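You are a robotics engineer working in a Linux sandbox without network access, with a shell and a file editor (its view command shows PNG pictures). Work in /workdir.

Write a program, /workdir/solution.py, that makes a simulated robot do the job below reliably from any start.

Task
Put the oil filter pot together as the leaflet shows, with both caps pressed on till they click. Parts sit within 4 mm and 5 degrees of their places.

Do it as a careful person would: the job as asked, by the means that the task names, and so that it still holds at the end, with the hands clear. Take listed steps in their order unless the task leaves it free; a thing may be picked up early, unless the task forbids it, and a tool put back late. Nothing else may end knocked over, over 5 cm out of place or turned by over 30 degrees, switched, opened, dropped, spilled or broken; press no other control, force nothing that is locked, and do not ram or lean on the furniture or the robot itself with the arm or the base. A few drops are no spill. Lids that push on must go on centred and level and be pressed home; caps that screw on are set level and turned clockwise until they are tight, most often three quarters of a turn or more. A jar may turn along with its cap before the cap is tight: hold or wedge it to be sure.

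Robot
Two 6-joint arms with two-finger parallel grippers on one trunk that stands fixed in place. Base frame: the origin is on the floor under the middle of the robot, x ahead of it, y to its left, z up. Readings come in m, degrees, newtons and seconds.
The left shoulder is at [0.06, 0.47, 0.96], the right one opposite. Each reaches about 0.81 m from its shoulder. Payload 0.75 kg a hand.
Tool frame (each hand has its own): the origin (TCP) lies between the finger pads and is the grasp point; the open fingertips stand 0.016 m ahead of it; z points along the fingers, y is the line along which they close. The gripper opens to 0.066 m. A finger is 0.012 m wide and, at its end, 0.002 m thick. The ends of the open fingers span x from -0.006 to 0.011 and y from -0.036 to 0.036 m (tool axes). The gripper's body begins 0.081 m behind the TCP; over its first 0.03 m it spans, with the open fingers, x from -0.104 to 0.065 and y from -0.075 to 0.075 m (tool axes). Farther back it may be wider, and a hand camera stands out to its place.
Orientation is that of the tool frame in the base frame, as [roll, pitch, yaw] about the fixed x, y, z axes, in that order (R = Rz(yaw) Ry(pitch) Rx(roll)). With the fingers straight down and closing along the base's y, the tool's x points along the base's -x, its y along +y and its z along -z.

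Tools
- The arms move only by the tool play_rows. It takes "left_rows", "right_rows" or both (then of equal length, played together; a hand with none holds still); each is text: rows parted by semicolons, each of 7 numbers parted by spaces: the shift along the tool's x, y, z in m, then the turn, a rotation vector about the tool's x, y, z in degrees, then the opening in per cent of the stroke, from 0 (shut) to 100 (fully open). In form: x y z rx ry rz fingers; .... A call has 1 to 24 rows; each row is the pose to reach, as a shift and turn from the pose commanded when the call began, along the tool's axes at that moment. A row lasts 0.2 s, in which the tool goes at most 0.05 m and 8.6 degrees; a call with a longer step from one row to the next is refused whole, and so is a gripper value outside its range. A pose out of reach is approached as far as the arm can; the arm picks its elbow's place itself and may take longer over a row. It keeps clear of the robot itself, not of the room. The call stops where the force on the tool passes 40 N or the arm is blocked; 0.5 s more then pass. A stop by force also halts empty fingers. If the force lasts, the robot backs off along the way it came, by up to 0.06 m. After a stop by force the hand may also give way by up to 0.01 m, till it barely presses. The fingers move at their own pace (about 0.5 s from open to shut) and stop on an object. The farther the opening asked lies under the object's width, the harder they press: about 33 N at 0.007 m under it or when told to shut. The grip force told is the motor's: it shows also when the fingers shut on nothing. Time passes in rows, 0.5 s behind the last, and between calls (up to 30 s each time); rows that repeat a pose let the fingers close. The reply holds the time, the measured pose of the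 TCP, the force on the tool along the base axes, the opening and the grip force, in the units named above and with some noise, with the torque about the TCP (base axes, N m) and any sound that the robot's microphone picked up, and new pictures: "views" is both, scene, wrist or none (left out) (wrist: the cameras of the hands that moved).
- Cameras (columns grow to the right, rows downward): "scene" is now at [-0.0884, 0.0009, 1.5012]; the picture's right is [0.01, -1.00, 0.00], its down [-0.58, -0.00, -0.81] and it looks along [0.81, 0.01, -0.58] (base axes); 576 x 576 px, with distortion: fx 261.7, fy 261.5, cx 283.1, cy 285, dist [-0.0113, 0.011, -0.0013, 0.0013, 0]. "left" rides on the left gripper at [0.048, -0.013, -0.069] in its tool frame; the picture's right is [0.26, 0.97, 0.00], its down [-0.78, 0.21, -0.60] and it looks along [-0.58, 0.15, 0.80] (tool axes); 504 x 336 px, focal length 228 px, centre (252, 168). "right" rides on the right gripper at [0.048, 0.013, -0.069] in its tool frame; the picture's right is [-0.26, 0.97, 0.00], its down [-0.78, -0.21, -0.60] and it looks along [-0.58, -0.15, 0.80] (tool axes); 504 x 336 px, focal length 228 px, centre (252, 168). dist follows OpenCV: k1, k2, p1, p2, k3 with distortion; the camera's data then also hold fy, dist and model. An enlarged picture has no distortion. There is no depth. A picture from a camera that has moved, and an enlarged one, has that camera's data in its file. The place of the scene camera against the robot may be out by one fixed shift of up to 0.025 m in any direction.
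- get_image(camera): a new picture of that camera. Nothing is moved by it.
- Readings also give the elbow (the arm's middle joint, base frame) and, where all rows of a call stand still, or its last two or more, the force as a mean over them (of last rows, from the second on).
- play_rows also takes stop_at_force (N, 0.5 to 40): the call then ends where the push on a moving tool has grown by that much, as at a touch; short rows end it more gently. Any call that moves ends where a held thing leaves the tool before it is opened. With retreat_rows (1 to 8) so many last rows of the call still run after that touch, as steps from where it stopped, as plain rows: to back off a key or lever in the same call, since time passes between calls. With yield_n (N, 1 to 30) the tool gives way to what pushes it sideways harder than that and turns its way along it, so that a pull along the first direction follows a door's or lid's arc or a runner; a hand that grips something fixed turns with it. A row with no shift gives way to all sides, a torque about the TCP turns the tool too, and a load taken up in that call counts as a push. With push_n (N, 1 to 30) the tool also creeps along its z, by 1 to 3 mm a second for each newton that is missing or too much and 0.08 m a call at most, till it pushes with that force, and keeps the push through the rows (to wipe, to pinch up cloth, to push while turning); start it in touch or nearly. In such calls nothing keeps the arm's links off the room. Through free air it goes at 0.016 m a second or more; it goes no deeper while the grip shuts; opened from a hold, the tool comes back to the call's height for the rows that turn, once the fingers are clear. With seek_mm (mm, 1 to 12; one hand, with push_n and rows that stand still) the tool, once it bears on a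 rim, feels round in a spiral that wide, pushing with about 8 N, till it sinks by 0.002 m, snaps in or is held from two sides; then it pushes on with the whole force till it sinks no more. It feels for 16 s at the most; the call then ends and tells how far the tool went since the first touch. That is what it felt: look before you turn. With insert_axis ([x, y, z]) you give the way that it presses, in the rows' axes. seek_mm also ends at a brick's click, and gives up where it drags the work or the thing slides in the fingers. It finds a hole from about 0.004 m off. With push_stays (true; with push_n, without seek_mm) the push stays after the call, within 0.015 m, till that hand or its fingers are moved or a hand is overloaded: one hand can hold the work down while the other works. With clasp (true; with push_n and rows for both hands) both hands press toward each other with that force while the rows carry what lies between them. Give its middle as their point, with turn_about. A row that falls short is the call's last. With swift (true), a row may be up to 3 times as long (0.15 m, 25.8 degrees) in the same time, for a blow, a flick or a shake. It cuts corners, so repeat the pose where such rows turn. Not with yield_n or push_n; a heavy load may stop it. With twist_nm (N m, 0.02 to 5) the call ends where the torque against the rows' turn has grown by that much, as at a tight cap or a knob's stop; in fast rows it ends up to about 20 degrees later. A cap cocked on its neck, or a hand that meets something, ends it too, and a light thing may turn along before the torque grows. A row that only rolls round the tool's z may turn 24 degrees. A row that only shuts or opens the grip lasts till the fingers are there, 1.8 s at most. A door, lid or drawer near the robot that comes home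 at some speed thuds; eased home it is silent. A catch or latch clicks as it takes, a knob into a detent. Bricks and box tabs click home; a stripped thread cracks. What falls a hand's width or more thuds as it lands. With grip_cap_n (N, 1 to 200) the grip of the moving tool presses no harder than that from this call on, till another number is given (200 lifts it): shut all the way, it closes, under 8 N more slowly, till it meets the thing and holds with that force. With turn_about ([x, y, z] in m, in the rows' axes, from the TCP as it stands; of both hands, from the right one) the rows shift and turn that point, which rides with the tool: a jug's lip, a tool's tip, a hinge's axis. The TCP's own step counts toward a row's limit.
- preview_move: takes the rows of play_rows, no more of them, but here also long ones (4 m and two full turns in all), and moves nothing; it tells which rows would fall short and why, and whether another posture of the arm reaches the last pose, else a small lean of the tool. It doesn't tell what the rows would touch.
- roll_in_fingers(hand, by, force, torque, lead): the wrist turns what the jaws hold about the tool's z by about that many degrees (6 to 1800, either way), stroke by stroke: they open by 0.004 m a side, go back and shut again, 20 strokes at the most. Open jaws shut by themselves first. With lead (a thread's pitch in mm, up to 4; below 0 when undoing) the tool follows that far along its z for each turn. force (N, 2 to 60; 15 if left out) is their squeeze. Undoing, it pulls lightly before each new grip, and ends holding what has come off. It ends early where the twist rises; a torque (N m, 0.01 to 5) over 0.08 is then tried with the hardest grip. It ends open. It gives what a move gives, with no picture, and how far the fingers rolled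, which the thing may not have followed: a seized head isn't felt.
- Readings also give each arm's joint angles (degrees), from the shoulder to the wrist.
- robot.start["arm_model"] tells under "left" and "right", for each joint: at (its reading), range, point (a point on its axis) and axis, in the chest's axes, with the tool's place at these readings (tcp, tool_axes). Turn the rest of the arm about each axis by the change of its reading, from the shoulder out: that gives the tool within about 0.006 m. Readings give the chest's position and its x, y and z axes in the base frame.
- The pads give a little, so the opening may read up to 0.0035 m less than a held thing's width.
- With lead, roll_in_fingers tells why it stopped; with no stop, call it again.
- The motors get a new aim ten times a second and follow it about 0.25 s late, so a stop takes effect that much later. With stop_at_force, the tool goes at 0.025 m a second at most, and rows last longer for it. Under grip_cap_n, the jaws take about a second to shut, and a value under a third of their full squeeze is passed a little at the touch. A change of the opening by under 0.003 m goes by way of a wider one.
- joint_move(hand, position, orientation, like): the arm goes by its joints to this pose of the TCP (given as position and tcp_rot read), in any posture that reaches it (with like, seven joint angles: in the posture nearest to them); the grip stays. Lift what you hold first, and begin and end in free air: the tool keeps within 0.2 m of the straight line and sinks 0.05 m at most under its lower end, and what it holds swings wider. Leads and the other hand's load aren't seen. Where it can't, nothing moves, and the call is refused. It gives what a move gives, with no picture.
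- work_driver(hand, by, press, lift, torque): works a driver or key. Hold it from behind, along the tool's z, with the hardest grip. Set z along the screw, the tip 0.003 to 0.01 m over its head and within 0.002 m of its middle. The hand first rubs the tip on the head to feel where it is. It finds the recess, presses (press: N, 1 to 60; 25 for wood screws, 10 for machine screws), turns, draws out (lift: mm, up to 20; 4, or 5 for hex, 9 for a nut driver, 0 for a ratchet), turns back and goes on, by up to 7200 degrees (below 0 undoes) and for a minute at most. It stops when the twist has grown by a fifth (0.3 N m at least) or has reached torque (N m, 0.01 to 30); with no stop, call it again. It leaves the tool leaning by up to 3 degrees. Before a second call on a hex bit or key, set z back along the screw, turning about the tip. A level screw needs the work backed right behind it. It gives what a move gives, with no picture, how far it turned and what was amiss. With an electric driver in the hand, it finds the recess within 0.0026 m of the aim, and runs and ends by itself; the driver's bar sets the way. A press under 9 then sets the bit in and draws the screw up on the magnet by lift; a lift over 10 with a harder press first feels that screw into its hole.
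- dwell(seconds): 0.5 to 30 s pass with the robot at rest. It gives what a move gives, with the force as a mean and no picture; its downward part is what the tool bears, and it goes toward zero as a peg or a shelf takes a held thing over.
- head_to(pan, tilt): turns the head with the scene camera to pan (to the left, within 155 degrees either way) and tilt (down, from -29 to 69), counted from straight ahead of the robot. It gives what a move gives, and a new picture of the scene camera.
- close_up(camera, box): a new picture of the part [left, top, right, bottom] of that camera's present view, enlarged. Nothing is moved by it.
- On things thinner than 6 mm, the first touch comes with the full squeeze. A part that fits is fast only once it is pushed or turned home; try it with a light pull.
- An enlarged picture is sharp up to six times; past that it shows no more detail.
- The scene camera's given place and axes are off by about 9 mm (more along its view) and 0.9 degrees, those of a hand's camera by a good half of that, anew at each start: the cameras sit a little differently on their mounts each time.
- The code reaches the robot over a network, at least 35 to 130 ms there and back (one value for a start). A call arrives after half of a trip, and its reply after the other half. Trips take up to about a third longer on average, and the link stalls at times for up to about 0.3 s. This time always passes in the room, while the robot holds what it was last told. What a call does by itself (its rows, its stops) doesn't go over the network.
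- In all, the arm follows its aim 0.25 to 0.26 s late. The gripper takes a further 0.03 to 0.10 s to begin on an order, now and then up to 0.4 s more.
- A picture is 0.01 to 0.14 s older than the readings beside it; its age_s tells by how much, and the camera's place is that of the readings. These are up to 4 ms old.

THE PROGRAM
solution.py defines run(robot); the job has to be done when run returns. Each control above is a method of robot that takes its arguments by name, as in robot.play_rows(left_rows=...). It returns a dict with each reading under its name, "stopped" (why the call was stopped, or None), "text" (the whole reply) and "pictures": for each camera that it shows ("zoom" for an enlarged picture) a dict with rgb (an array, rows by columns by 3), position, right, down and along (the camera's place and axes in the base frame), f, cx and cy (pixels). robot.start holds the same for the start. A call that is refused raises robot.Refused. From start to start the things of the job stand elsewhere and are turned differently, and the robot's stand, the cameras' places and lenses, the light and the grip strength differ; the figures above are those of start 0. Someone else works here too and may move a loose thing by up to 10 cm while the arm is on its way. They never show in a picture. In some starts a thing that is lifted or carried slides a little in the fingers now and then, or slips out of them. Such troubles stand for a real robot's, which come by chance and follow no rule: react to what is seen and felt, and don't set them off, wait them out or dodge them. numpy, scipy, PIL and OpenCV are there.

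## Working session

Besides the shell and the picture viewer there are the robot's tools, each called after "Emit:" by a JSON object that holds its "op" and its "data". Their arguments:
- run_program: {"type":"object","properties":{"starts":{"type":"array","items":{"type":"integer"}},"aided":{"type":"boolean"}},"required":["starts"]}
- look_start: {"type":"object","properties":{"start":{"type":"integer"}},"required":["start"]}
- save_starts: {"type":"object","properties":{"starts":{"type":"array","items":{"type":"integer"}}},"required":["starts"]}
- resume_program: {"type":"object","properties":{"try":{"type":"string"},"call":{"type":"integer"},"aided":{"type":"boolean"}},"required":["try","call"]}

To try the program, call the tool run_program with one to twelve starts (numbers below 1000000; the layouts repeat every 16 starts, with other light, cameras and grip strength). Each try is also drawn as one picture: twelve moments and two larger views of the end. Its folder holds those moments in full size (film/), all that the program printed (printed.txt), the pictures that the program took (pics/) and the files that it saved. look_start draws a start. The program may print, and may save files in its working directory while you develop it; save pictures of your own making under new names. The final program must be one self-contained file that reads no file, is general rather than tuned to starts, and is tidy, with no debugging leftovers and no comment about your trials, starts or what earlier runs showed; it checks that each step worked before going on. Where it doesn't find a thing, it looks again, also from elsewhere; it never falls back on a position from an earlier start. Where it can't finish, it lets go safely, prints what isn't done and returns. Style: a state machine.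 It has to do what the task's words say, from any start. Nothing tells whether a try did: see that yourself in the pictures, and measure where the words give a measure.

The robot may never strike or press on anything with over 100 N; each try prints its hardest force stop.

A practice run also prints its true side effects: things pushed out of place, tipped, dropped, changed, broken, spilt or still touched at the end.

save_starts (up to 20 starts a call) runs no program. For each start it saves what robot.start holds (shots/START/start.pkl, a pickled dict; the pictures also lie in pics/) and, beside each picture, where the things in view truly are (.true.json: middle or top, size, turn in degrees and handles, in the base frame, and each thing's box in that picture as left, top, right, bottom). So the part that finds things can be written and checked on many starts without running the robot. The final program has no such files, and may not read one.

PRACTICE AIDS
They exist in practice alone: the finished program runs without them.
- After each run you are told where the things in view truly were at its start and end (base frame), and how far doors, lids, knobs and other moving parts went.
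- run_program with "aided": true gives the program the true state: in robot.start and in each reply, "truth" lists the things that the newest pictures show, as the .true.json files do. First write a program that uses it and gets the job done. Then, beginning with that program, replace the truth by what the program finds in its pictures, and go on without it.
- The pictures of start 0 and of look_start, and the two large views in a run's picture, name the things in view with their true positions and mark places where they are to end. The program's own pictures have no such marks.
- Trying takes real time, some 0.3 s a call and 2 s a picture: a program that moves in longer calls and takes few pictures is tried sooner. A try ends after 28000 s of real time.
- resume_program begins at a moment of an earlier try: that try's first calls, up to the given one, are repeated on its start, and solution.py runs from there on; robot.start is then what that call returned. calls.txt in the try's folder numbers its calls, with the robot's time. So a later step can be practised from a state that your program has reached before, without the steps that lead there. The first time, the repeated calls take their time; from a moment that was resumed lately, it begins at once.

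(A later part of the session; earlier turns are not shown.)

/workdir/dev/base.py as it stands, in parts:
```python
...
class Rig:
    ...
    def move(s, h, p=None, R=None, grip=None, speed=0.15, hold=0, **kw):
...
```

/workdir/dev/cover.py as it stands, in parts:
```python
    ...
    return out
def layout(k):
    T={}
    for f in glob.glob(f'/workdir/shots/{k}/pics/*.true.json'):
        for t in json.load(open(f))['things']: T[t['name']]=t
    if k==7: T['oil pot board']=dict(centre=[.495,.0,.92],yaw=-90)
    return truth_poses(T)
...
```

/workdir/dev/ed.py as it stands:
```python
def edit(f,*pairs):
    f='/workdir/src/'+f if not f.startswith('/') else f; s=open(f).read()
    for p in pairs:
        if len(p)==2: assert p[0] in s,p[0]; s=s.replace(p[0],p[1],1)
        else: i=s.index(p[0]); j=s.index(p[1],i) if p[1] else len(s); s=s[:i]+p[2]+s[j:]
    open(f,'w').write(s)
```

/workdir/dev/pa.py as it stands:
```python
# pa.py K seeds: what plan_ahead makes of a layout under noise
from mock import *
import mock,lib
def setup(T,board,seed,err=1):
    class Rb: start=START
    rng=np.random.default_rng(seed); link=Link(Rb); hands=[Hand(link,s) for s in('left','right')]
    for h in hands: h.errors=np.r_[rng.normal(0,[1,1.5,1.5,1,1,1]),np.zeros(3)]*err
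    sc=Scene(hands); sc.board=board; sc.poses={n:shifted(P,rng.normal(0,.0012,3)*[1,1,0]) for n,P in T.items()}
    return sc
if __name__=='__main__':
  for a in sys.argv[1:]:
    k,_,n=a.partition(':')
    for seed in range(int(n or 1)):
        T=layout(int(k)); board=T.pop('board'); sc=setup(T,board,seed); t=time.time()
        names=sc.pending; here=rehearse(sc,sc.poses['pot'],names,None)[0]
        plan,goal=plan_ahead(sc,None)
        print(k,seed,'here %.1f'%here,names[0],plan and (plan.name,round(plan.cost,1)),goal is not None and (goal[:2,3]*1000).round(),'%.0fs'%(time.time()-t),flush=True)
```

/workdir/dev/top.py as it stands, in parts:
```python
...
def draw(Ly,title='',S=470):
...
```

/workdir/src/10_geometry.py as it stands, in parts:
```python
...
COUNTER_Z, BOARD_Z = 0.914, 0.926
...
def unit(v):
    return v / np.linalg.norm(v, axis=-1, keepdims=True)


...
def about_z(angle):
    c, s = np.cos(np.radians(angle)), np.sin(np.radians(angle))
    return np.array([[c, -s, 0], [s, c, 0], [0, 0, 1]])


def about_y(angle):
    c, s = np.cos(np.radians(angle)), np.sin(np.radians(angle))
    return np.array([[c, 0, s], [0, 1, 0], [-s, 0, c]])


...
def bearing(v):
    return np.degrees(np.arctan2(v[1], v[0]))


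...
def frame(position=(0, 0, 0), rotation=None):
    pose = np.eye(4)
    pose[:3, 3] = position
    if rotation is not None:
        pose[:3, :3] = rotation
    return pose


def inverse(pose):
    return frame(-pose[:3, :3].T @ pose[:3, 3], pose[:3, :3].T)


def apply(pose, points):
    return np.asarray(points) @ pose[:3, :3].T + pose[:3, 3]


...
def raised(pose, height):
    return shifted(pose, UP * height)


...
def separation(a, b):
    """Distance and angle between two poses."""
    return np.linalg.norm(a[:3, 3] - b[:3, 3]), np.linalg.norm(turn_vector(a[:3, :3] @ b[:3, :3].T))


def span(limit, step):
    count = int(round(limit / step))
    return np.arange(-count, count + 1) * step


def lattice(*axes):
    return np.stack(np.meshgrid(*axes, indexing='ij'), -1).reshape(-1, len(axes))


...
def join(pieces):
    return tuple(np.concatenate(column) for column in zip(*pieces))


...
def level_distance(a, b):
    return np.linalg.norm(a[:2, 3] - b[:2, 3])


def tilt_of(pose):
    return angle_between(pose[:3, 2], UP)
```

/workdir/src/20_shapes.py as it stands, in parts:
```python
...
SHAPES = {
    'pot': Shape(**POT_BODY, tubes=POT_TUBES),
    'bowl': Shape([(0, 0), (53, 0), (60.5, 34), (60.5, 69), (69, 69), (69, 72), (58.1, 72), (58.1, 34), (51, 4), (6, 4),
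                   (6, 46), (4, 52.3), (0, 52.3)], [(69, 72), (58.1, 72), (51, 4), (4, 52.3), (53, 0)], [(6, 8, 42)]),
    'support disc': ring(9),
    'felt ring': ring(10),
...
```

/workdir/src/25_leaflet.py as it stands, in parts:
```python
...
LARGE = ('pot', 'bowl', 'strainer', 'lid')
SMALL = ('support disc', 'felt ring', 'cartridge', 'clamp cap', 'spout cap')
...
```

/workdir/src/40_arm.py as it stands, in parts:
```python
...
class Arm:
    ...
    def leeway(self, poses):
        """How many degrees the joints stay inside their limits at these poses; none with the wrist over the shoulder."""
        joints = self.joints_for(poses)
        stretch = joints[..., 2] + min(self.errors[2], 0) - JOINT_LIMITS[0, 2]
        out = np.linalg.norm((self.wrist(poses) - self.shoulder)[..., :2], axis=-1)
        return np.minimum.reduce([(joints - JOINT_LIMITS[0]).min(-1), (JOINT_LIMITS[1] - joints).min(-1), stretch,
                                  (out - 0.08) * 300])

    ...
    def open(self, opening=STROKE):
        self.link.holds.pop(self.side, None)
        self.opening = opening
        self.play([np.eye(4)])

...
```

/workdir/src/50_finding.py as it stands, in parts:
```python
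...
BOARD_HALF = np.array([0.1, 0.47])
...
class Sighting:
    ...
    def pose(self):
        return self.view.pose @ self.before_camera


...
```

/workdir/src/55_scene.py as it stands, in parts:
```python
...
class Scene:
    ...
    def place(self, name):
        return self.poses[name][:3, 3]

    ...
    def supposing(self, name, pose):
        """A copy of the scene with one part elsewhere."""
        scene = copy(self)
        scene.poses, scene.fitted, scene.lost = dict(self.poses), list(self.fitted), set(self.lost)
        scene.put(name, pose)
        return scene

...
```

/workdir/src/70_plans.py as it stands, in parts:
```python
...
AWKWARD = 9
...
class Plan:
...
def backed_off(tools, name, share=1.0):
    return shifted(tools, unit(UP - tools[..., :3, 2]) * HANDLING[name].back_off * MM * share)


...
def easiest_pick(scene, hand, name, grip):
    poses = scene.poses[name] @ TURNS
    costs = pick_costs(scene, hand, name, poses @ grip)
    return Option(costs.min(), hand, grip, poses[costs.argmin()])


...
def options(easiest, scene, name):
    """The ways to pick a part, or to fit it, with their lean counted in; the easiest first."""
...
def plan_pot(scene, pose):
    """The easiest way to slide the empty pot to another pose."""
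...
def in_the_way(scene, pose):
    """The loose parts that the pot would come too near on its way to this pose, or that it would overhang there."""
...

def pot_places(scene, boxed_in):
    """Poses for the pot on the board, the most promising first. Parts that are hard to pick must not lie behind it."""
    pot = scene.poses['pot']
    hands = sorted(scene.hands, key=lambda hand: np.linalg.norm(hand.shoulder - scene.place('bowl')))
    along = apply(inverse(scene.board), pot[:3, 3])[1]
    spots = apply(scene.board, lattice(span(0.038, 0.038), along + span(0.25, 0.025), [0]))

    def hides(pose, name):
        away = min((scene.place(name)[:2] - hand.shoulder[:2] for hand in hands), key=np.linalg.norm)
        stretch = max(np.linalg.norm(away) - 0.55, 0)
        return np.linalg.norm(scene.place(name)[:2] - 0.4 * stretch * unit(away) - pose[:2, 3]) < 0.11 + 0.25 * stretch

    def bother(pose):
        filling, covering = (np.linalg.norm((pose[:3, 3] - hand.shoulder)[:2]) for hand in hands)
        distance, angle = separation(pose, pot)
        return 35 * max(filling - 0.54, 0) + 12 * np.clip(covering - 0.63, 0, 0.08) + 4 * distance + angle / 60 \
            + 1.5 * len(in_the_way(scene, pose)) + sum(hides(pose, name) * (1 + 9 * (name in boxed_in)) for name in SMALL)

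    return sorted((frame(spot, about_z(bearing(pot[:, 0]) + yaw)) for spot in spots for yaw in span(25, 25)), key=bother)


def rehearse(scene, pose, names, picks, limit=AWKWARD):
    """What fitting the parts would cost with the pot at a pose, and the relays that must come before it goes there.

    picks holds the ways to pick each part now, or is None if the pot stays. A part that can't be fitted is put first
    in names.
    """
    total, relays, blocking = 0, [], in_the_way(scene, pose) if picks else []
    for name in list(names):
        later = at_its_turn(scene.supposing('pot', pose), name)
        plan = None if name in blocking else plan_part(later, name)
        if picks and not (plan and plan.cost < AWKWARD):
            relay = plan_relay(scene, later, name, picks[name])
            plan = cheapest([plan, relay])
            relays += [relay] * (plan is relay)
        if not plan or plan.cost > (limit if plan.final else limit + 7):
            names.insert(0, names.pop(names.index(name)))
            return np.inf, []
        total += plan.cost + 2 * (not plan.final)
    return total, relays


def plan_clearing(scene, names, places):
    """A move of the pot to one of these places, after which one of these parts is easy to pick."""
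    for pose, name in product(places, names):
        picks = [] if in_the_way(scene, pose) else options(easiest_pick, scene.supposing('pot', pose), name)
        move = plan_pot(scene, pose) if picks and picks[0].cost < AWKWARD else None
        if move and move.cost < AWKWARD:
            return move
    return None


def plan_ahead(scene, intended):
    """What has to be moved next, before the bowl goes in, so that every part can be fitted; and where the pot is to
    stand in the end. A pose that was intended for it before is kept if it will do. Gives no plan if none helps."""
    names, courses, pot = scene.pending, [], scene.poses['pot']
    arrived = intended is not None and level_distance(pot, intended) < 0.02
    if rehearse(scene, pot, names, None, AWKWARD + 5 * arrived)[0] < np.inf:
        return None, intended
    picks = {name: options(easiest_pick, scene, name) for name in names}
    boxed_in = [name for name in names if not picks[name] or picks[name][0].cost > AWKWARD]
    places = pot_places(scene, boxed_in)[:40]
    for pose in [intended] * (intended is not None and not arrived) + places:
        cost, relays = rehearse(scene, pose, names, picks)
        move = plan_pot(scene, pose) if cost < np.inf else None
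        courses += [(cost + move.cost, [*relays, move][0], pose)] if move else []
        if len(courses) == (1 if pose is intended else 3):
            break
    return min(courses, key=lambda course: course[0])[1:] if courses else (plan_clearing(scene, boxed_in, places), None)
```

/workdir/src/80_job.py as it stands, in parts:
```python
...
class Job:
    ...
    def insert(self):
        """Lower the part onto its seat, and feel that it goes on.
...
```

```bash
cd /workdir/dev; export OMP_NUM_THREADS=1 OPENBLAS_NUM_THREADS=1; cat > /tmp/t.py <<'E'
import sys; sys.path.insert(0,'/workdir/dev')
from pa import *
for seed in (0,1,3):
    T=layout(13); board=T.pop('board'); sc=setup(T,board,seed); print('seed',seed,sc.hands[0].errors[:6].round(1))
    n='clamp cap'
    def show(s,tag):
        o=options(easiest_pick,s,n); print(tag,[(round(x.cost,1),round(180-tilt_of(x.grip)),round(float(x.hand.leeway(x.pose@x.grip)),1),round(float(x.hand.leeway(backed_off(x.pose@x.grip,n))),1)) for x in o[:5]])
    show(sc,'as is')
    show(sc.supposing('pot',frame((0,3,0))),'no pot')
    picks={m:options(easiest_pick,sc,m) for m in sc.pending}; boxed=[m for m in sc.pending if not picks[m] or picks[m][0].cost>AWKWARD]; print(boxed)
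    pl=pot_places(sc,boxed)[:40]
    for p in pl[:40:3]:
        s=sc.supposing('pot',p); o=options(easiest_pick,s,n)
        print((p[:2,3]*1000).round(),round(bearing(p[:,0])),in_the_way(sc,p),o and round(o[0].cost,1))
E
python3 /tmp/t.py
```

```text
seed 0 [ 0.1 -0.2  1.   0.1 -0.5  0.4]
as is []
no pot [(4.7, 40, 11.7, 13.5), (5.7, 45, 20.7, 23.3), (8.7, 35, 4.3, 5.3)]
['clamp cap']
[507.  55.] -31 [] []
[507.  30.] -56 ['strainer'] 10.0
[507.   5.] -56 ['strainer'] 5.2
[507. -20.] -56 ['strainer'] 4.7
[507. -20.] -31 ['strainer'] 4.7
[545.  30.] -31 ['strainer'] []
[507. -45.] -31 ['strainer'] 4.7
[545. -20.] -56 ['strainer'] 4.7
[545. -20.] -31 ['strainer'] 4.7
[507. -70.] -31 ['strainer'] 4.7
[545. -45.] -31 ['strainer'] 4.7
[583.   5.] -81 ['strainer'] []
[583. -20.] -56 ['strainer'] 5.3
[507. 305.] -56 ['support disc', 'cartridge', 'spout cap'] 15.2
seed 1 [ 0.3  1.2  0.5 -1.3  0.9  0.4]
as is []
no pot [(4.6, 40, 12.1, 13.9), (5.7, 45, 21.1, 23.8), (8.6, 35, 4.7, 5.7)]
['clamp cap']
[507.  55.] -31 [] 12.9
[507.  30.] -56 ['strainer'] 9.8
[507.   5.] -56 ['strainer'] 5.0
[507. -20.] -56 ['strainer'] 4.6
[507. -20.] -31 ['strainer'] 4.6
[545.  30.] -31 ['strainer'] 12.4
[507. -45.] -31 ['strainer'] 4.6
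[545. -20.] -56 ['strainer'] 4.6
[545. -20.] -31 ['strainer'] 4.6
[507. -70.] -31 ['strainer'] 4.6
[545. -45.] -31 ['strainer'] 4.6
[583.   5.] -81 ['strainer'] []
[583. -20.] -56 ['strainer'] 5.1
[507. 305.] -56 ['support disc', 'cartridge', 'spout cap'] 13.7
seed 3 [ 2.  -3.8  0.6 -0.6 -0.5 -0.2]
as is []
no pot [(4.7, 40, 11.7, 13.5), (5.7, 45, 17.7, 23.4), (8.7, 35, 4.2, 5.2)]
['clamp cap']
[507.  54.] -31 [] 12.4
[507.  29.] -56 ['strainer'] 9.9
[507.   4.] -56 ['strainer'] 5.1
[507. -21.] -56 ['strainer'] 4.7
[507. -21.] -31 ['strainer'] 4.7
[545.  29.] -31 ['strainer'] 11.9
[507. -46.] -31 ['strainer'] 4.7
[545. -21.] -56 ['strainer'] 4.7
[545. -21.] -31 ['strainer'] 4.7
[507. -71.] -31 ['strainer'] 4.7
[545. -46.] -31 ['strainer'] 4.7
[507. 279.] -56 ['support disc', 'cartridge', 'spout cap'] []
[583. -21.] -56 ['strainer'] 5.1
[507. 304.] -56 ['support disc', 'cartridge', 'spout cap'] 15.7
```

```bash
cd /workdir/dev; export OMP_NUM_THREADS=1 OPENBLAS_NUM_THREADS=1; cat > /tmp/t.py <<'E'
import sys; sys.path.insert(0,'/workdir/dev')
from pa import *
T=layout(13); board=T.pop('board'); sc=setup(T,board,0); n='clamp cap'
free=options(easiest_pick,sc.supposing('pot',frame((0,3,0))),n)[:2]
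t=time.time()
for x in (.469,.507,.545):
  for yaw in (-131,-106,-81,-56,-31,-6,19):
    row=[]
    for y in np.arange(-.02,.39,.025):
        p=frame((x,y,BOARD_Z),about_z(yaw)); s=sc.supposing('pot',p)
        c=min(easiest_pick(s,w.hand,n,w.grip).cost for w in free); w=in_the_way(sc,p)
        row.append('%4s%-4s'%('%.0f'%c if c<99 else '-',''.join(m[0].upper() if m in LARGE else m[0] for m in w)))
    print(x,'%4d'%yaw,''.join(row))
print(time.time()-t)
print('          '+''.join('%4d    '%(y*1000) for y in np.arange(-.02,.39,.025)))
E
python3 /tmp/t.py; grep -n "tubes\|SPOUT_OUT =" -A2 ../src/20_shapes.py | head -60
```

```text
0.469 -131    3S     18S      -       -       -       -       -       -       -       -       9s      2s      2sc     2sc     2sc     2sc     2sc  
0.469 -106    2S      2S      2       7       -       -       -       -       -       -       9s      2s      2sc     2sc     2sc     2sc     2Bsc 
0.469  -81    2S      2S      2S      7S      -       -       -       -       -s      -       9s      2s      2s      2sc     2sc     2sc     2sc  
0.469  -56    2S      2S      2S      7S      -       -       -       -       -       -       -s      -s      5s      2sc     2sc     2sc     2sc  
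0.469  -31    2S      2S      2S      7       -       -       -       -       -       -       -s      -s      3s      2sc     2sc     2sc     2sc  
0.469   -6    2S      2S      2       7       -       -       -       -       -       -       -s      3s      2s      2scs    2sc     2sc     2sc  
0.469   19    2S      2S      7       -       -       -       -       -       -       -       9s      2ss     2ss     2sc     2sc     2sc     2sc  
0.507 -131    6S      -S      -S      -       -       -       -       -       -       -s      -ss     -ss     3scs    2scs    2scs    2scs    2scs 
0.507 -106    8S      -S      -S      -       -       -       -       -       -       -       -s      -scs    3scs    2scs    2scs    2scs    2scs 
0.507  -81    2S      2S      7S      -S      -S      -       -       -       -       -s      -s      -ss     -scs    3scs    2scs    2scs    2Bscs
0.507  -56    2S      2S      7S      -S      -       -       -       -       -       -s      -s      -ss     -scs   11scs    2scs    2scs    2scs 
0.507  -31    2S      2S      7S      -       -       -       -       -       -       -       -s      -ss     3scs    2scs    2scs    2scs    2scs 
0.507   -6    2S      2S      7S      -       -       -       -       -       -       -       -s     14ss     3scs    2scs    2scs    2sfcs   2sfcs
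0.507   19    2S      2S      9S      -       -       -       -       -       -       -       -s     14ss     3scs    2scs    2sfcs   2sfcs   2scs 
0.545 -131    6S     16S      -S      -       -       -       -       -       -       -s      -s      -s     10sfcs   2sfcs   2sfcs   2sfcs   2sfcs
0.545 -106    -S      -S      -S      -S      -S      -       -       -       -s      -s      -s      -s     18scs    2scs    2sfcs   2sfcs   2sfcs
0.545  -81    3S      -S      -S      -S      -S      -       -       -       -       -       -s      -cs     -scs    -scs    3sfcs   2sfcs   2Bsfcs
0.545  -56    2S      6S      -S      -       -       -       -       -       -       -s      -ss     -ss     -scs   12scs    2sfcs   2sfcs   2sfcs
0.545  -31    2S      6S      -S      -       -       -       -       -       -c      -       -ss     -s     10scs    2scs    2sfcs   2sfcs   2sfcs
0.545   -6    2S      6S      -S      -       -       -       -c      -c      -       -       -s      -s     10scs    2scs    2sfcs   2sfcs   2sfcs
0.545   19    2S      6S      -S      -       -c      -c      -       -       -       -       -s      -s     10scs    2sfcs   2sfcs   2sfcs   2sfcs
3.501782178878784
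           -20       5      30      55      80     105     130     155     180     205     230     255     280     305     330     355     380    
33:    (radius, bottom, top), tubes what sticks out of it in its x-z plane as (from, to, radius), ripple the depth
34-    of the flutes round it, and bead the radius to which its first rim is rolled.
35-    """
--
39:    def __init__(self, profile, rims, walls=(), tubes=(), ripple=0, bead=0):
40-        profile, self.ripple, self.bead = np.array(profile) * MM, ripple * MM, bead * MM
41-        self.radius, self.height = profile.max(0)
--
44:        self.tubes = [(np.array(a) * MM, np.array(b) * MM, r * MM) for a, b, r in tubes]
45:        self.sides = [(UP * low * MM, UP * high * MM, r * MM) for r, low, high in walls] + self.tubes
46:        self.extent = max([self.radius] + [np.hypot(*b[:2]) + r for _, b, r in self.tubes])
47-        self.middle, self.ball = UP * self.height / 2, np.hypot(self.extent, self.height / 2)
48-        self.skin = np.vstack([circle(r, z, int(r / 0.002) + 6) for r, z in profile if r > 0.7 * self.radius]
49:                              + [sample_line(a, b, 6)[0] for a, b, _ in self.tubes])
50-        cells = (np.array([self.height + 2 * self.BORDER, self.radius + self.BORDER]) / self.CELL).astype(int)
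51-        solid = np.zeros(cells, np.uint8)
--
62:        if self.tubes:
63-            near = (np.abs(y) < FAR) & (np.abs(x) < self.extent + FAR) & (z < self.height + FAR)
64-            x, y, z, least = x[near], y[near], z[near], distance[near]
65:            for (x0, _, z0), (x1, _, z1), radius in ((a.tolist(), b.tolist(), r) for a, b, r in self.tubes):
66-                share = np.clip(((x - x0) * (x1 - x0) + (z - z0) * (z1 - z0)) / ((x1 - x0) ** 2 + (z1 - z0) ** 2), 0, 1)
67-                away = np.sqrt((x - x0 - share * (x1 - x0)) ** 2 + y * y + (z - z0 - share * (z1 - z0)) ** 2)
--
122:    'pot': Shape(**POT_BODY, tubes=POT_TUBES),
123-    'bowl': Shape([(0, 0), (53, 0), (60.5, 34), (60.5, 69), (69, 69), (69, 72), (58.1, 72), (58.1, 34), (51, 4), (6, 4),
124-                   (6, 46), (4, 52.3), (0, 52.3)], [(69, 72), (58.1, 72), (51, 4), (4, 52.3), (53, 0)], [(6, 8, 42)]),
```

```bash
cd /workdir/dev; cat > /tmp/e.py <<'E'
import sys; sys.path.insert(0,'/workdir/dev')
from ed import edit
edit('70_plans.py',
("""    spots = apply(scene.board, lattice(span(0.038, 0.038), along + span(0.25, 0.025), [0]))
""","""    spots = apply(scene.board, lattice(span(0.038, 0.038), along + span(0.25, 0.025), [0]))
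    ways = {name: options(easiest_pick, scene.supposing('pot', raised(pot, 1)), name)[:2] for name in boxed_in}

    def hinders(pose, name):
        return min([10] + [easiest_pick(scene.supposing('pot', pose), way.hand, name, way.grip).cost for way in ways[name]])
"""),
("""            + 1.5 * len(in_the_way(scene, pose)) + sum(hides(pose, name) * (1 + 9 * (name in boxed_in)) for name in SMALL)
""","""            + 1.5 * len(in_the_way(scene, pose)) + sum(hides(pose, name) for name in SMALL) \\
            + sum(hinders(pose, name) for name in boxed_in)
"""),
("for yaw in span(25, 25))","for yaw in span(50, 25))"))
E
python3 /tmp/e.py; export OMP_NUM_THREADS=1 OPENBLAS_NUM_THREADS=1; python3 pa.py 13:4 & python3 pa.py 0:2 10:2; wait
cat >> cover.py <<'E'
E
python3 - <<'E'
import re
s=open('/workdir/dev/cover.py').read()
if 'def random_layout' not in s:
    s=s.replace("def layout(k):\n","""def random_layout(k):
    from scipy.optimize import brentq
    r=np.random.default_rng(k); U=r.uniform
    B=frame((r.choice([.39,.445,.445,.45,.495,.545])+U(-.008,.008),r.choice([-.03,.02,.075,.12,.12])+U(-.008,.008),BOARD_Z),about_z(U(-1.2,1.2))); T={}
    def put(n,draw):
        for _ in range(5000):
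            x,y,yaw=draw(); sh=SHAPES[n]; out=abs(x)-BOARD_HALF[0]; R=about_z(yaw); z=0; fr=sh.foot_radius
            if out>fr-.004: x=np.sign(x)*max(abs(x),BOARD_HALF[0]+sh.radius+.001); z=-.012
            elif out>0:
                a=brentq(lambda a:.012/np.tan(a)-fr*np.cos(a)-out,.05,1.5); R=about_y(np.sign(x)*np.degrees(a)); z=-.012+fr*np.sin(a)
                if a>np.radians(42): continue
            P=B@frame((x,y,z),R)
            if all(np.linalg.norm(apply(p,SHAPES[o].skin)[:,None,:2]-apply(P,sh.skin)[:,:2],axis=2).min()>.012 and level_distance(p,P)>SHAPES[o].radius+sh.radius for o,p in T.items()): T[n]=P; return
        raise RuntimeError
    odd=U()<.25
    put('pot',lambda:(U(-.06,.06),U(-.04,.04),U(-180,180)) if odd else (.015,0,90))
    put('bowl',lambda:(U(-.06,.067),U(.39,.465),0)); put('strainer',lambda:(U(-.055,.045),U(-.235,-.205),0)); put('lid',lambda:(U(-.05,.04),U(-.425,-.38),0))
    for n in r.permutation(SMALL): put(str(n),lambda:(U(-.115,.135),U(.15,.41) if U()<.7 else U(-.075,.15),0))
    return {**T,'board':B}
def layout(k):
    if k>=100: return random_layout(k)
""")
    open('/workdir/dev/cover.py','w').write(s)
E
```

```text
0 0 here inf bowl ('pot', 2.8) False 27s
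13 0 here inf clamp cap ('spout cap', 3.4) [507. 380.] 27s
13 1 here inf clamp cap ('support disc', 5.0) [507. 380.] 23s
0 1 here inf bowl ('pot', 3.1) False 27s
13 2 here inf clamp cap ('support disc', 5.0) [507. 379.] 23s
10 0 here inf spout cap ('support disc', 4.9) [528. 318.] 27s
13 3 here inf clamp cap ('spout cap', 3.3) [507. 379.] 26s
10 1 here inf spout cap ('support disc', 4.9) [528. 318.] 25s
```

```bash
cd /workdir/dev; export OMP_NUM_THREADS=1 OPENBLAS_NUM_THREADS=1; cat > pb.py <<'E'
# pb.py K seed: the places and their rehearsals
from pa import *
k,seed=map(int,sys.argv[1:3]); T=layout(k); board=T.pop('board'); sc=setup(T,board,seed); names=sc.pending
print({n:(P[:2,3]*1000).round().tolist() for n,P in T.items()},round(bearing(T['pot'][:,0])))
t=time.time(); picks={m:options(easiest_pick,sc,m) for m in names}; boxed=[m for m in names if not picks[m] or picks[m][0].cost>AWKWARD]; print(boxed,{m:picks[m] and round(picks[m][0].cost,1) for m in names},time.time()-t)
pl=pot_places(sc,boxed); print(time.time()-t); ok=0
for i,p in enumerate(pl[:int(sys.argv[3])]):
    t=time.time(); c,rel=rehearse(sc,p,names,picks); mv=plan_pot(sc,p) if c<np.inf else None
    print(i,(p[:2,3]*1000).round(),round(bearing(p[:,0])),in_the_way(sc,p),'%.1f'%c,names[0] if c==np.inf else [r.name for r in rel],mv and round(mv.cost,1),'%.1fs'%(time.time()-t))
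E
python3 pb.py 0 0 70 > /tmp/o1 & python3 pb.py 13 0 30 > /tmp/o2; wait; cat /tmp/o1 /tmp/o2
```

```text
{'pot': [510.0, -30.0], 'bowl': [512.0, 418.0], 'support disc': [463.0, 207.0], 'felt ring': [605.0, 266.0], 'cartridge': [426.0, 288.0], 'clamp cap': [622.0, 96.0], 'strainer': [487.0, -264.0], 'lid': [532.0, -431.0], 'spout cap': [383.0, 111.0]} 90
['clamp cap'] {'bowl': 0.3, 'support disc': 1.0, 'felt ring': 3.0, 'cartridge': 1.3, 'clamp cap': 9.6, 'strainer': 0.6, 'lid': 0.7, 'spout cap': 1.0} 1.0944781303405762
4.727088212966919
0 [457. -30.] 90 [] inf bowl None 0.5s
1 [457. -30.] 115 [] inf bowl None 0.5s
2 [457. -55.] 90 [] inf bowl None 0.5s
3 [457.  -5.] 90 [] inf bowl None 0.5s
4 [457. -30.] 140 [] inf bowl None 0.6s
5 [457. -55.] 115 [] inf bowl None 0.5s
6 [457.  -5.] 115 [] inf bowl None 0.4s
7 [495. -30.] 115 [] inf bowl None 0.4s
8 [457. -55.] 140 [] inf bowl None 0.5s
9 [457.  -5.] 140 [] inf bowl None 0.5s
10 [495. -55.] 115 [] inf bowl None 0.4s
11 [457. -55.] 40 [] inf bowl None 0.5s
12 [457. -80.] 115 [] inf bowl None 0.6s
13 [495. -30.] 140 [] inf bowl None 0.4s
14 [457. -80.] 65 [] inf bowl None 0.6s
15 [495. -55.] 140 [] inf bowl None 0.4s
16 [457. -80.] 40 [] inf bowl None 0.6s
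17 [457. -80.] 140 [] inf bowl None 0.6s
18 [457.  20.] 90 [] inf bowl None 0.7s
19 [495. -55.] 40 [] inf bowl None 0.4s
20 [495. -80.] 115 [] inf bowl None 0.4s
21 [ 457. -105.] 65 [] inf bowl None 0.6s
22 [457.  20.] 115 [] inf bowl None 0.7s
23 [457. -55.] 65 [] inf bowl None 0.5s
24 [495. -80.] 65 [] inf bowl None 0.5s
25 [457. -80.] 90 ['strainer'] inf bowl None 0.6s
26 [495. -80.] 40 [] inf bowl None 0.5s
27 [495. -80.] 140 [] inf bowl None 0.4s
28 [ 457. -105.] 40 [] inf bowl None 0.6s
29 [ 457. -105.] 140 [] inf bowl None 0.7s
30 [533. -55.] 40 [] inf bowl None 0.3s
31 [533. -55.] 140 [] inf bowl None 0.4s
32 [533. -80.] 115 [] inf bowl None 0.4s
33 [533. -55.] 115 [] inf bowl None 0.4s
34 [495. -30.] 40 [] inf bowl None 0.4s
35 [495. -55.] 90 [] inf bowl None 0.5s
36 [ 457. -105.] 90 ['strainer'] inf bowl None 0.7s
37 [533. -80.] 65 [] inf bowl None 0.4s
38 [ 495. -105.] 40 [] inf bowl None 0.5s
39 [ 495. -105.] 140 [] inf bowl None 0.5s
40 [533. -80.] 40 [] inf bowl None 0.4s
41 [533. -80.] 140 [] inf bowl None 0.4s
42 [457. -30.] 40 [] inf bowl None 0.5s
43 [495. -80.] 90 ['strainer'] inf bowl None 0.4s
44 [533. -80.] 90 [] inf bowl None 0.5s
45 [ 457. -105.] 115 ['strainer'] inf bowl None 0.7s
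46 [457. -30.] 65 [] inf bowl None 0.6s
47 [ 533. -105.] 115 [] inf bowl None 0.5s
48 [495.  -5.] 115 [] inf bowl None 0.4s
49 [ 495. -105.] 90 ['strainer'] inf bowl None 0.5s
50 [ 457. -130.] 90 ['strainer'] inf bowl None 0.7s
51 [ 533. -105.] 40 [] inf bowl None 0.5s
52 [ 533. -105.] 140 [] inf bowl None 0.5s
53 [457.  20.] 140 ['spout cap'] inf bowl None 0.7s
54 [533. -55.] 65 [] inf bowl None 0.4s
55 [495.  -5.] 140 [] inf bowl None 0.4s
56 [ 495. -105.] 65 ['strainer'] inf bowl None 0.5s
57 [ 495. -105.] 115 ['strainer'] inf bowl None 0.5s
58 [533. -30.] 40 [] inf bowl None 0.3s
59 [533. -30.] 140 [] inf bowl None 0.3s
60 [ 457. -130.] 65 ['strainer'] 63.9 ['strainer'] 2.8 3.6s
61 [ 457. -130.] 115 ['strainer'] inf bowl None 0.7s
62 [495. -30.] 90 [] inf bowl None 0.4s
63 [ 495. -130.] 90 ['strainer'] inf strainer None 2.5s
64 [ 533. -105.] 90 ['strainer'] inf bowl None 0.6s
65 [ 457. -155.] 90 ['strainer'] inf bowl None 0.8s
66 [ 457. -130.] 40 ['strainer'] inf spout cap None 3.7s
67 [ 457. -130.] 140 ['strainer'] 66.8 ['strainer', 'felt ring'] 2.8 3.7s
68 [ 495. -130.] 65 ['strainer'] inf strainer None 0.7s
69 [ 495. -130.] 115 ['strainer'] inf bowl None 0.9s
{'pot': [489.0, 130.0], 'bowl': [499.0, 568.0], 'support disc': [455.0, 316.0], 'felt ring': [631.0, 376.0], 'cartridge': [535.0, 379.0], 'clamp cap': [665.0, 134.0], 'strainer': [545.0, -98.0], 'lid': [500.0, -286.0], 'spout cap': [587.0, 296.0]} -56
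['clamp cap'] {'bowl': 0.3, 'support disc': 1.0, 'felt ring': 1.5, 'cartridge': 1.3, 'clamp cap': [], 'strainer': 1.7, 'lid': 0.7, 'spout cap': 0.7} 0.9908509254455566
4.550894260406494
0 [507.   5.] -56 ['strainer'] inf bowl None 0.3s
1 [507. -20.] -56 ['strainer'] inf bowl None 0.4s
2 [507.   5.] -81 ['strainer'] inf bowl None 0.3s
3 [507.   5.] -31 ['strainer'] inf bowl None 0.4s
4 [507. -20.] -81 ['strainer'] inf bowl None 0.4s
5 [507. -20.] -31 ['strainer'] inf bowl None 0.5s
6 [507. -45.] -56 ['strainer'] inf bowl None 0.4s
7 [507.   5.] -6 ['strainer'] inf bowl None 0.4s
8 [507. -20.] -6 ['strainer'] inf bowl None 0.4s
9 [507. -45.] -81 ['strainer'] inf bowl None 0.4s
10 [507. -45.] -31 ['strainer'] inf bowl None 0.4s
11 [545. -20.] -56 ['strainer'] inf bowl None 0.3s
12 [507. -70.] -56 ['strainer'] inf bowl None 0.4s
13 [507. -45.] -6 ['strainer'] inf bowl None 0.4s
14 [545. -20.] -31 ['strainer'] inf bowl None 0.3s
15 [545. -45.] -56 ['strainer'] inf bowl None 0.3s
16 [507. -70.] -81 ['strainer'] inf bowl None 0.4s
17 [507. -70.] -31 ['strainer'] inf bowl None 0.4s
18 [545. -20.] -6 ['strainer'] inf bowl None 0.3s
19 [545. -45.] -31 ['strainer'] inf bowl None 0.3s
20 [507. -45.] -106 ['strainer'] inf bowl None 0.4s
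21 [507. -95.] -56 ['strainer'] inf bowl None 0.5s
22 [507. -70.] -106 ['strainer'] inf bowl None 0.5s
23 [507. -70.] -6 ['strainer'] inf bowl None 0.5s
24 [545. -70.] -56 ['strainer'] inf bowl None 0.4s
25 [545. -45.] -81 ['strainer'] inf bowl None 0.3s
26 [545. -45.] -6 ['strainer'] inf bowl None 0.3s
27 [507. -95.] -81 ['strainer'] inf bowl None 0.5s
28 [507. -95.] -31 ['strainer'] inf bowl None 0.5s
29 [545.   5.] -56 ['strainer'] inf bowl None 0.3s
```

```bash
cd /workdir/dev; cat > /tmp/e.py <<'E'
import sys; sys.path.insert(0,'/workdir/dev')
from ed import edit
edit('70_plans.py',
("def pot_places(scene, boxed_in):","def rehearse(",'''def pot_places(scene, boxed_in):
    """Poses for the pot on the board, in two orders: by how well it could be filled there, and by how near they are.

    The second list has only those that give room to pick a part that is now boxed in.
    """
    pot = scene.poses['pot']
    hands = sorted(scene.hands, key=lambda hand: np.linalg.norm(hand.shoulder - scene.place('bowl')))
    along = apply(inverse(scene.board), pot[:3, 3])[1]
    spots = apply(scene.board, lattice(span(0.038, 0.038), along + span(0.25, 0.025), [0]))
    ways = {name: options(easiest_pick, scene.supposing('pot', raised(pot, 1)), name)[:2] for name in boxed_in}

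    def hides(pose, name):
        away = min((scene.place(name)[:2] - hand.shoulder[:2] for hand in hands), key=np.linalg.norm)
        stretch = max(np.linalg.norm(away) - 0.55, 0)
        return np.linalg.norm(scene.place(name)[:2] - 0.4 * stretch * unit(away) - pose[:2, 3]) < 0.11 + 0.25 * stretch

    homes, clearings = [], []
    for pose in (frame(spot, about_z(bearing(pot[:, 0]) + yaw)) for spot in spots for yaw in span(50, 25)):
        filling, covering = (np.linalg.norm((pose[:3, 3] - hand.shoulder)[:2]) for hand in hands)
        (distance, angle), blocking = separation(pose, pot), in_the_way(scene, pose)
        picks = [min([AWKWARD] + [easiest_pick(scene.supposing('pot', pose), way.hand, name, way.grip).cost for way in ways[name]])
                 for name in boxed_in]
        effort = 4 * distance + angle / 60 + 1.5 * len(blocking) + sum(picks)
        if min(filling, covering) < 0.6:
            homes.append((effort + np.interp(filling, (0.54, 0.58, 0.62), (0, 1.4, 12)) + 12 * np.clip(covering - 0.63, 0, 0.08)
                          + sum(hides(pose, name) for name in SMALL), pose))
        if not blocking and min(picks, default=AWKWARD) < AWKWARD:
            clearings.append((effort, pose))
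    return ([pose for _, pose in sorted(places, key=lambda place: place[0])] for places in (homes, clearings))


'''),
("def plan_clearing(scene, names, places):","def plan_ahead(",""),
("    places = pot_places(scene, boxed_in)[:40]\n","    homes, clearings = pot_places(scene, boxed_in)\n"),
("not arrived) + places:","not arrived) + homes[:50]:"),
("""    return min(courses, key=lambda course: course[0])[1:] if courses else (plan_clearing(scene, boxed_in, places), None)""",
"""    if courses:
        return min(courses, key=lambda course: course[0])[1:]
    return next((move for move in (plan_pot(scene, pose) for pose in clearings) if move and move.cost < AWKWARD), None), None"""))
E
python3 /tmp/e.py; sed -i 's/pl=pot_places(sc,boxed);/pl,cl=pot_places(sc,boxed); print(len(pl),[((p[:2,3]*1000).round().tolist(),round(bearing(p[:,0]))) for p in cl[:4]]);/' pb.py;  export OMP_NUM_THREADS=1 OPENBLAS_NUM_THREADS=1; python3 pb.py 0 0 20 > /tmp/o1 & python3 pb.py 13 0 20 > /tmp/o2; wait; cat /tmp/o1 /tmp/o2
```

```text
{'pot': [510.0, -30.0], 'bowl': [512.0, 418.0], 'support disc': [463.0, 207.0], 'felt ring': [605.0, 266.0], 'cartridge': [426.0, 288.0], 'clamp cap': [622.0, 96.0], 'strainer': [487.0, -264.0], 'lid': [532.0, -431.0], 'spout cap': [383.0, 111.0]} 90
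['clamp cap'] {'bowl': 0.3, 'support disc': 1.0, 'felt ring': 3.0, 'cartridge': 1.3, 'clamp cap': 9.6, 'strainer': 0.6, 'lid': 0.7, 'spout cap': 1.0} 1.1094274520874023
240 [([457.0, -55.0], 90), ([457.0, -30.0], 90), ([495.0, -55.0], 115), ([495.0, -80.0], 115)]
4.679881572723389
0 [457. 220.] 90 ['support disc', 'cartridge'] 45.8 ['support disc', 'cartridge'] 6.0 3.5s
1 [457. 220.] 65 ['support disc', 'cartridge'] 47.3 ['support disc', 'cartridge'] 6.0 3.2s
2 [457. 220.] 40 ['support disc', 'cartridge'] inf support disc None 0.4s
3 [457.  45.] 90 [] 50.6 ['clamp cap'] 4.2 1.2s
4 [457.  45.] 65 [] 50.5 ['clamp cap'] 4.7 1.1s
5 [457.  45.] 115 [] 50.5 ['clamp cap'] 4.2 1.2s
6 [457. -55.] 90 [] inf support disc None 0.7s
7 [495.  95.] 65 [] 54.9 ['clamp cap'] 6.0 1.9s
8 [457.  45.] 40 [] 50.7 ['clamp cap'] 5.8 1.2s
9 [457. -30.] 90 [] inf support disc None 1.2s
10 [495. -80.] 115 [] inf support disc None 0.7s
11 [457. -55.] 115 [] inf support disc None 0.6s
12 [457. -80.] 115 [] inf support disc None 0.7s
13 [ 533. -105.] 115 [] inf bowl None 1.0s
14 [495.  95.] 40 [] 58.3 ['clamp cap'] 6.1 2.2s
15 [495.  95.] 140 [] 52.4 ['clamp cap'] 6.0 2.4s
16 [ 457. -105.] 65 [] inf bowl None 0.7s
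17 [457. -30.] 115 [] inf bowl None 0.5s
18 [495. -80.] 65 [] inf bowl None 0.5s
19 [457. -80.] 65 [] inf bowl None 0.6s
{'pot': [489.0, 130.0], 'bowl': [499.0, 568.0], 'support disc': [455.0, 316.0], 'felt ring': [631.0, 376.0], 'cartridge': [535.0, 379.0], 'clamp cap': [665.0, 134.0], 'strainer': [545.0, -98.0], 'lid': [500.0, -286.0], 'spout cap': [587.0, 296.0]} -56
['clamp cap'] {'bowl': 0.3, 'support disc': 1.0, 'felt ring': 1.5, 'cartridge': 1.3, 'clamp cap': [], 'strainer': 1.7, 'lid': 0.7, 'spout cap': 0.7} 1.0159308910369873
185 []
4.556002140045166
0 [583. 330.] -56 ['felt ring', 'cartridge', 'spout cap'] inf spout cap None 2.2s
1 [507. 180.] -56 [] inf spout cap None 0.2s
2 [507. 380.] -56 ['support disc', 'cartridge', 'spout cap'] 50.3 ['spout cap', 'support disc', 'felt ring', 'cartridge'] 0.4 3.8s
3 [507. 330.] -56 ['support disc', 'cartridge', 'spout cap'] 58.9 ['spout cap', 'support disc', 'cartridge'] 0.4 3.7s
4 [507. 155.] -56 [] inf spout cap None 0.2s
5 [507. 305.] -31 ['support disc', 'cartridge', 'spout cap'] inf spout cap None 0.0s
6 [507. 330.] -81 ['support disc', 'cartridge', 'spout cap'] 53.5 ['spout cap', 'support disc', 'cartridge'] 0.4 3.9s
7 [507. 330.] -31 ['support disc', 'cartridge', 'spout cap'] 60.3 ['spout cap', 'support disc', 'cartridge'] 0.4 3.6s
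8 [583. 305.] -56 ['felt ring', 'cartridge', 'spout cap'] inf spout cap None 0.0s
9 [583. 330.] -31 ['felt ring', 'cartridge', 'spout cap'] inf spout cap None 0.0s
10 [507. 180.] -81 [] inf clamp cap None 0.6s
11 [507. 180.] -31 [] inf clamp cap None 0.1s
12 [507. 380.] -31 ['support disc', 'cartridge', 'spout cap'] 53.1 ['spout cap', 'support disc', 'felt ring', 'cartridge'] 0.4 3.4s
13 [507. 205.] -31 [] inf clamp cap None 0.1s
14 [507. 155.] -81 [] inf clamp cap None 0.1s
15 [507. 155.] -31 [] inf clamp cap None 0.1s
16 [507. 305.] -106 ['support disc', 'cartridge', 'spout cap'] 49.9 ['spout cap', 'support disc', 'cartridge'] 0.4 3.1s
17 [507. 305.] -6 ['support disc', 'cartridge', 'spout cap'] inf spout cap None 0.4s
18 [507. 130.] -56 [] inf spout cap None 0.6s
19 [507. 330.] -106 ['support disc', 'cartridge', 'spout cap'] 50.2 ['spout cap', 'support disc', 'felt ring', 'cartridge'] 0.4 3.5s
```

```bash
cd /workdir/dev; export OMP_NUM_THREADS=1 OPENBLAS_NUM_THREADS=1; (python3 mock.py 0 2 4 6 8 10 12 14 $(seq 100 2 139) > /tmp/m1.txt 2>&1 &  python3 mock.py 13 1 3 5 7 9 11 15 $(seq 101 2 139) > /tmp/m2.txt 2>&1; wait); cat /tmp/m1.txt /tmp/m2.txt | cut -c1-220
```

```text
Still running in the background as job /tmp/bash_jobs.1000/c0cf9de257c5 (pid 8014).
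```

```bash
cat /tmp/m1.txt /tmp/m2.txt | cut -c1-200
```

```text
0 0 {} OK sim 415s calls 203 pics 65 cpu 72 worst 1.5 ('RELEASE', 'felt ring', 93) searches 1
2 0 {} OK sim 301s calls 154 pics 60 cpu 10 worst 2.4 ('GRASP', 'clamp cap', 72) searches 0
4 0 {} OK sim 376s calls 191 pics 71 cpu 39 worst 2.5 ('INSERT', 'clamp cap', 108) searches 1
6 0 {} OK sim 288s calls 145 pics 60 cpu 11 worst 2.2 ('CARRY', 'strainer', 89) searches 0
8 0 {} OK sim 293s calls 148 pics 64 cpu 17 worst 3.0 ('RELEASE', 'support disc', 51) searches 1
10 0 {} OK sim 403s calls 202 pics 68 cpu 45 worst 2.5 ('INSERT', 'clamp cap', 121) searches 1
12 0 {} OK sim 272s calls 134 pics 59 cpu 8 worst 3.2 ('PRESS', 'spout cap', 129) searches 0
14 0 {} OK sim 290s calls 144 pics 63 cpu 16 worst 3.3 ('RELEASE', 'support disc', 49) searches 1
100 0 {} OK sim 293s calls 153 pics 60 cpu 10 worst 3.6 ('PRESS', 'spout cap', 148) searches 0
102 0 {} OK sim 416s calls 203 pics 66 cpu 43 worst 3.6 ('RELEASE', 'cartridge', 104) searches 1
104 0 {} OK sim 285s calls 148 pics 65 cpu 11 worst 2.5 ('RELEASE', 'felt ring', 51) searches 0
106 0 {} OK sim 284s calls 143 pics 58 cpu 8 worst 4.0 ('PRESS', 'spout cap', 137) searches 0
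108 0 {} OK sim 350s calls 149 pics 57 cpu 14 worst 4.2 ('PRESS', 'spout cap', 142) searches 0
110 0 {} OK sim 294s calls 148 pics 58 cpu 12 worst -1.9 ('CARRY', 'strainer', 92) searches 0
112 0 {} OK sim 332s calls 163 pics 65 cpu 25 worst 3.9 ('INSERT', 'spout cap', 154) searches 1
114 0 {} OK sim 339s calls 159 pics 58 cpu 16 worst 3.7 ('PRESS', 'spout cap', 151) searches 0
116 0 {} OK sim 292s calls 147 pics 65 cpu 14 worst 3.0 ('GRASP', 'support disc', 42) searches 1
118 0 {} OK sim 311s calls 160 pics 61 cpu 9 worst 4.3 ('INSERT', 'spout cap', 151) searches 0
120 0 {} OK sim 305s calls 148 pics 58 cpu 11 worst 1.0 ('INSERT', 'clamp cap', 77) searches 0
122 0 {} OK sim 339s calls 174 pics 65 cpu 22 worst 4.0 ('SET_DOWN', 'felt ring', 63) searches 1
124 0 {} OK sim 340s calls 173 pics 65 cpu 17 worst 2.6 ('RELEASE', 'cartridge', 79) searches 1
126 0 {} OK sim 294s calls 148 pics 63 cpu 12 worst 2.4 ('SET_DOWN', 'clamp cap', 73) searches 0
128 0 {} OK sim 321s calls 160 pics 65 cpu 19 worst 2.5 ('INSERT', 'clamp cap', 92) searches 1
130 0 {} FAIL Trouble: there is no way to bring the spout cap to its place.
Not done: spout cap not in place.
 sim 252s calls 125 pics 51 cpu 22 worst 3.2 ('RELEASE', 'felt ring', 50) searches 0
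132 0 {} OK sim 408s calls 211 pics 75 cpu 35 worst 1.5 ('SLIDE_POT', 'pot', 46) searches 1
134 0 {} OK sim 291s calls 152 pics 59 cpu 9 worst 1.5 ('RELEASE', 'felt ring', 50) searches 0
136 0 {} OK sim 395s calls 200 pics 68 cpu 46 worst 0.0 ('SLIDE_POT', 'pot', 46) searches 1
138 0 {} OK sim 371s calls 183 pics 66 cpu 62 worst 3.6 ('PRESS', 'spout cap', 178) searches 1
13 0 {} FAIL Trouble: the step CHOOSE did not work in 24 tries.
Not done: strainer, lid, spout cap not in place.
 sim 611s calls 293 pics 141 cpu 78 worst 2.7 ('GRASP', 'felt ring', 110) searches 16
1 0 {} OK sim 305s calls 149 pics 63 cpu 16 worst 2.0 ('INSERT', 'clamp cap', 90) searches 1
3 0 {} OK sim 301s calls 147 pics 58 cpu 14 worst 2.2 ('CARRY', 'strainer', 89) searches 0
5 0 {} OK sim 311s calls 152 pics 65 cpu 14 worst 2.5 ('RELEASE', 'support disc', 51) searches 1
7 0 {} OK sim 324s calls 155 pics 63 cpu 18 worst 3.0 ('RELEASE', 'felt ring', 64) searches 1
9 0 {} OK sim 362s calls 174 pics 68 cpu 23 worst 4.5 ('RELEASE', 'cartridge', 84) searches 1
11 0 {} OK sim 327s calls 156 pics 61 cpu 10 worst 4.3 ('RELEASE', 'felt ring', 54) searches 0
15 0 {} OK sim 361s calls 180 pics 65 cpu 33 worst 0.5 ('PRESS', 'clamp cap', 108) searches 1
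101 0 {} OK sim 292s calls 149 pics 63 cpu 11 worst 3.4 ('PRESS', 'spout cap', 143) searches 0
103 0 {} OK sim 376s calls 180 pics 64 cpu 22 worst 3.8 ('GRASP', 'clamp cap', 92) searches 1
105 0 {} OK sim 289s calls 146 pics 58 cpu 9 worst -2.7 ('CARRY', 'strainer', 89) searches 0
107 0 {} OK sim 322s calls 155 pics 62 cpu 18 worst 3.5 ('RELEASE', 'felt ring', 69) searches 1
109 0 {} OK sim 285s calls 146 pics 60 cpu 9 worst 2.6 ('RELEASE', 'felt ring', 50) searches 0
111 0 {} OK sim 336s calls 164 pics 68 cpu 20 worst 3.7 ('PRESS', 'spout cap', 158) searches 1
113 0 {} OK sim 449s calls 216 pics 66 cpu 47 worst 2.6 ('SET_DOWN', 'support disc', 26) searches 1
115 0 {} OK sim 340s calls 166 pics 63 cpu 13 worst 3.5 ('PRESS', 'spout cap', 159) searches 0
117 0 {} OK sim 344s calls 159 pics 64 cpu 21 worst 1.5 ('INSERT', 'clamp cap', 98) searches 1
119 0 {} OK sim 312s calls 155 pics 61 cpu 8 worst 3.3 ('GRASP', 'felt ring', 47) searches 0
121 0 {} OK sim 293s calls 150 pics 64 cpu 9 worst 3.3 ('PRESS', 'spout cap', 144) searches 0
123 0 {} OK sim 347s calls 164 pics 63 cpu 11 worst 3.8 ('PRESS', 'spout cap', 159) searches 0
125 0 {} OK sim 286s calls 145 pics 58 cpu 9 worst 4.5 ('INSERT', 'spout cap', 137) searches 0
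127 0 {} OK sim 301s calls 146 pics 64 cpu 13 worst 3.8 ('PRESS', 'spout cap', 138) searches 1
129 0 {} OK sim 315s calls 148 pics 61 cpu 14 worst 4.2 ('PRESS', 'spout cap', 142) searches 1
131 0 {} OK sim 282s calls 144 pics 58 cpu 8 worst 3.8 ('PRESS', 'spout cap', 138) searches 0
133 0 {} OK sim 348s calls 171 pics 63 cpu 23 worst 4.5 ('INSERT', 'spout cap', 163) searches 1
135 0 {} OK sim 277s calls 134 pics 57 cpu 8 worst 3.4 ('PRESS', 'spout cap', 128) searches 0
137 0 {} OK sim 299s calls 147 pics 58 cpu 8 worst 3.0 ('INSERT', 'clamp cap', 80) searches 0
139 0 {} OK sim 399s calls 194 pics 66 cpu 31 worst -0.3 ('CARRY', 'lid', 153) searches 1
```

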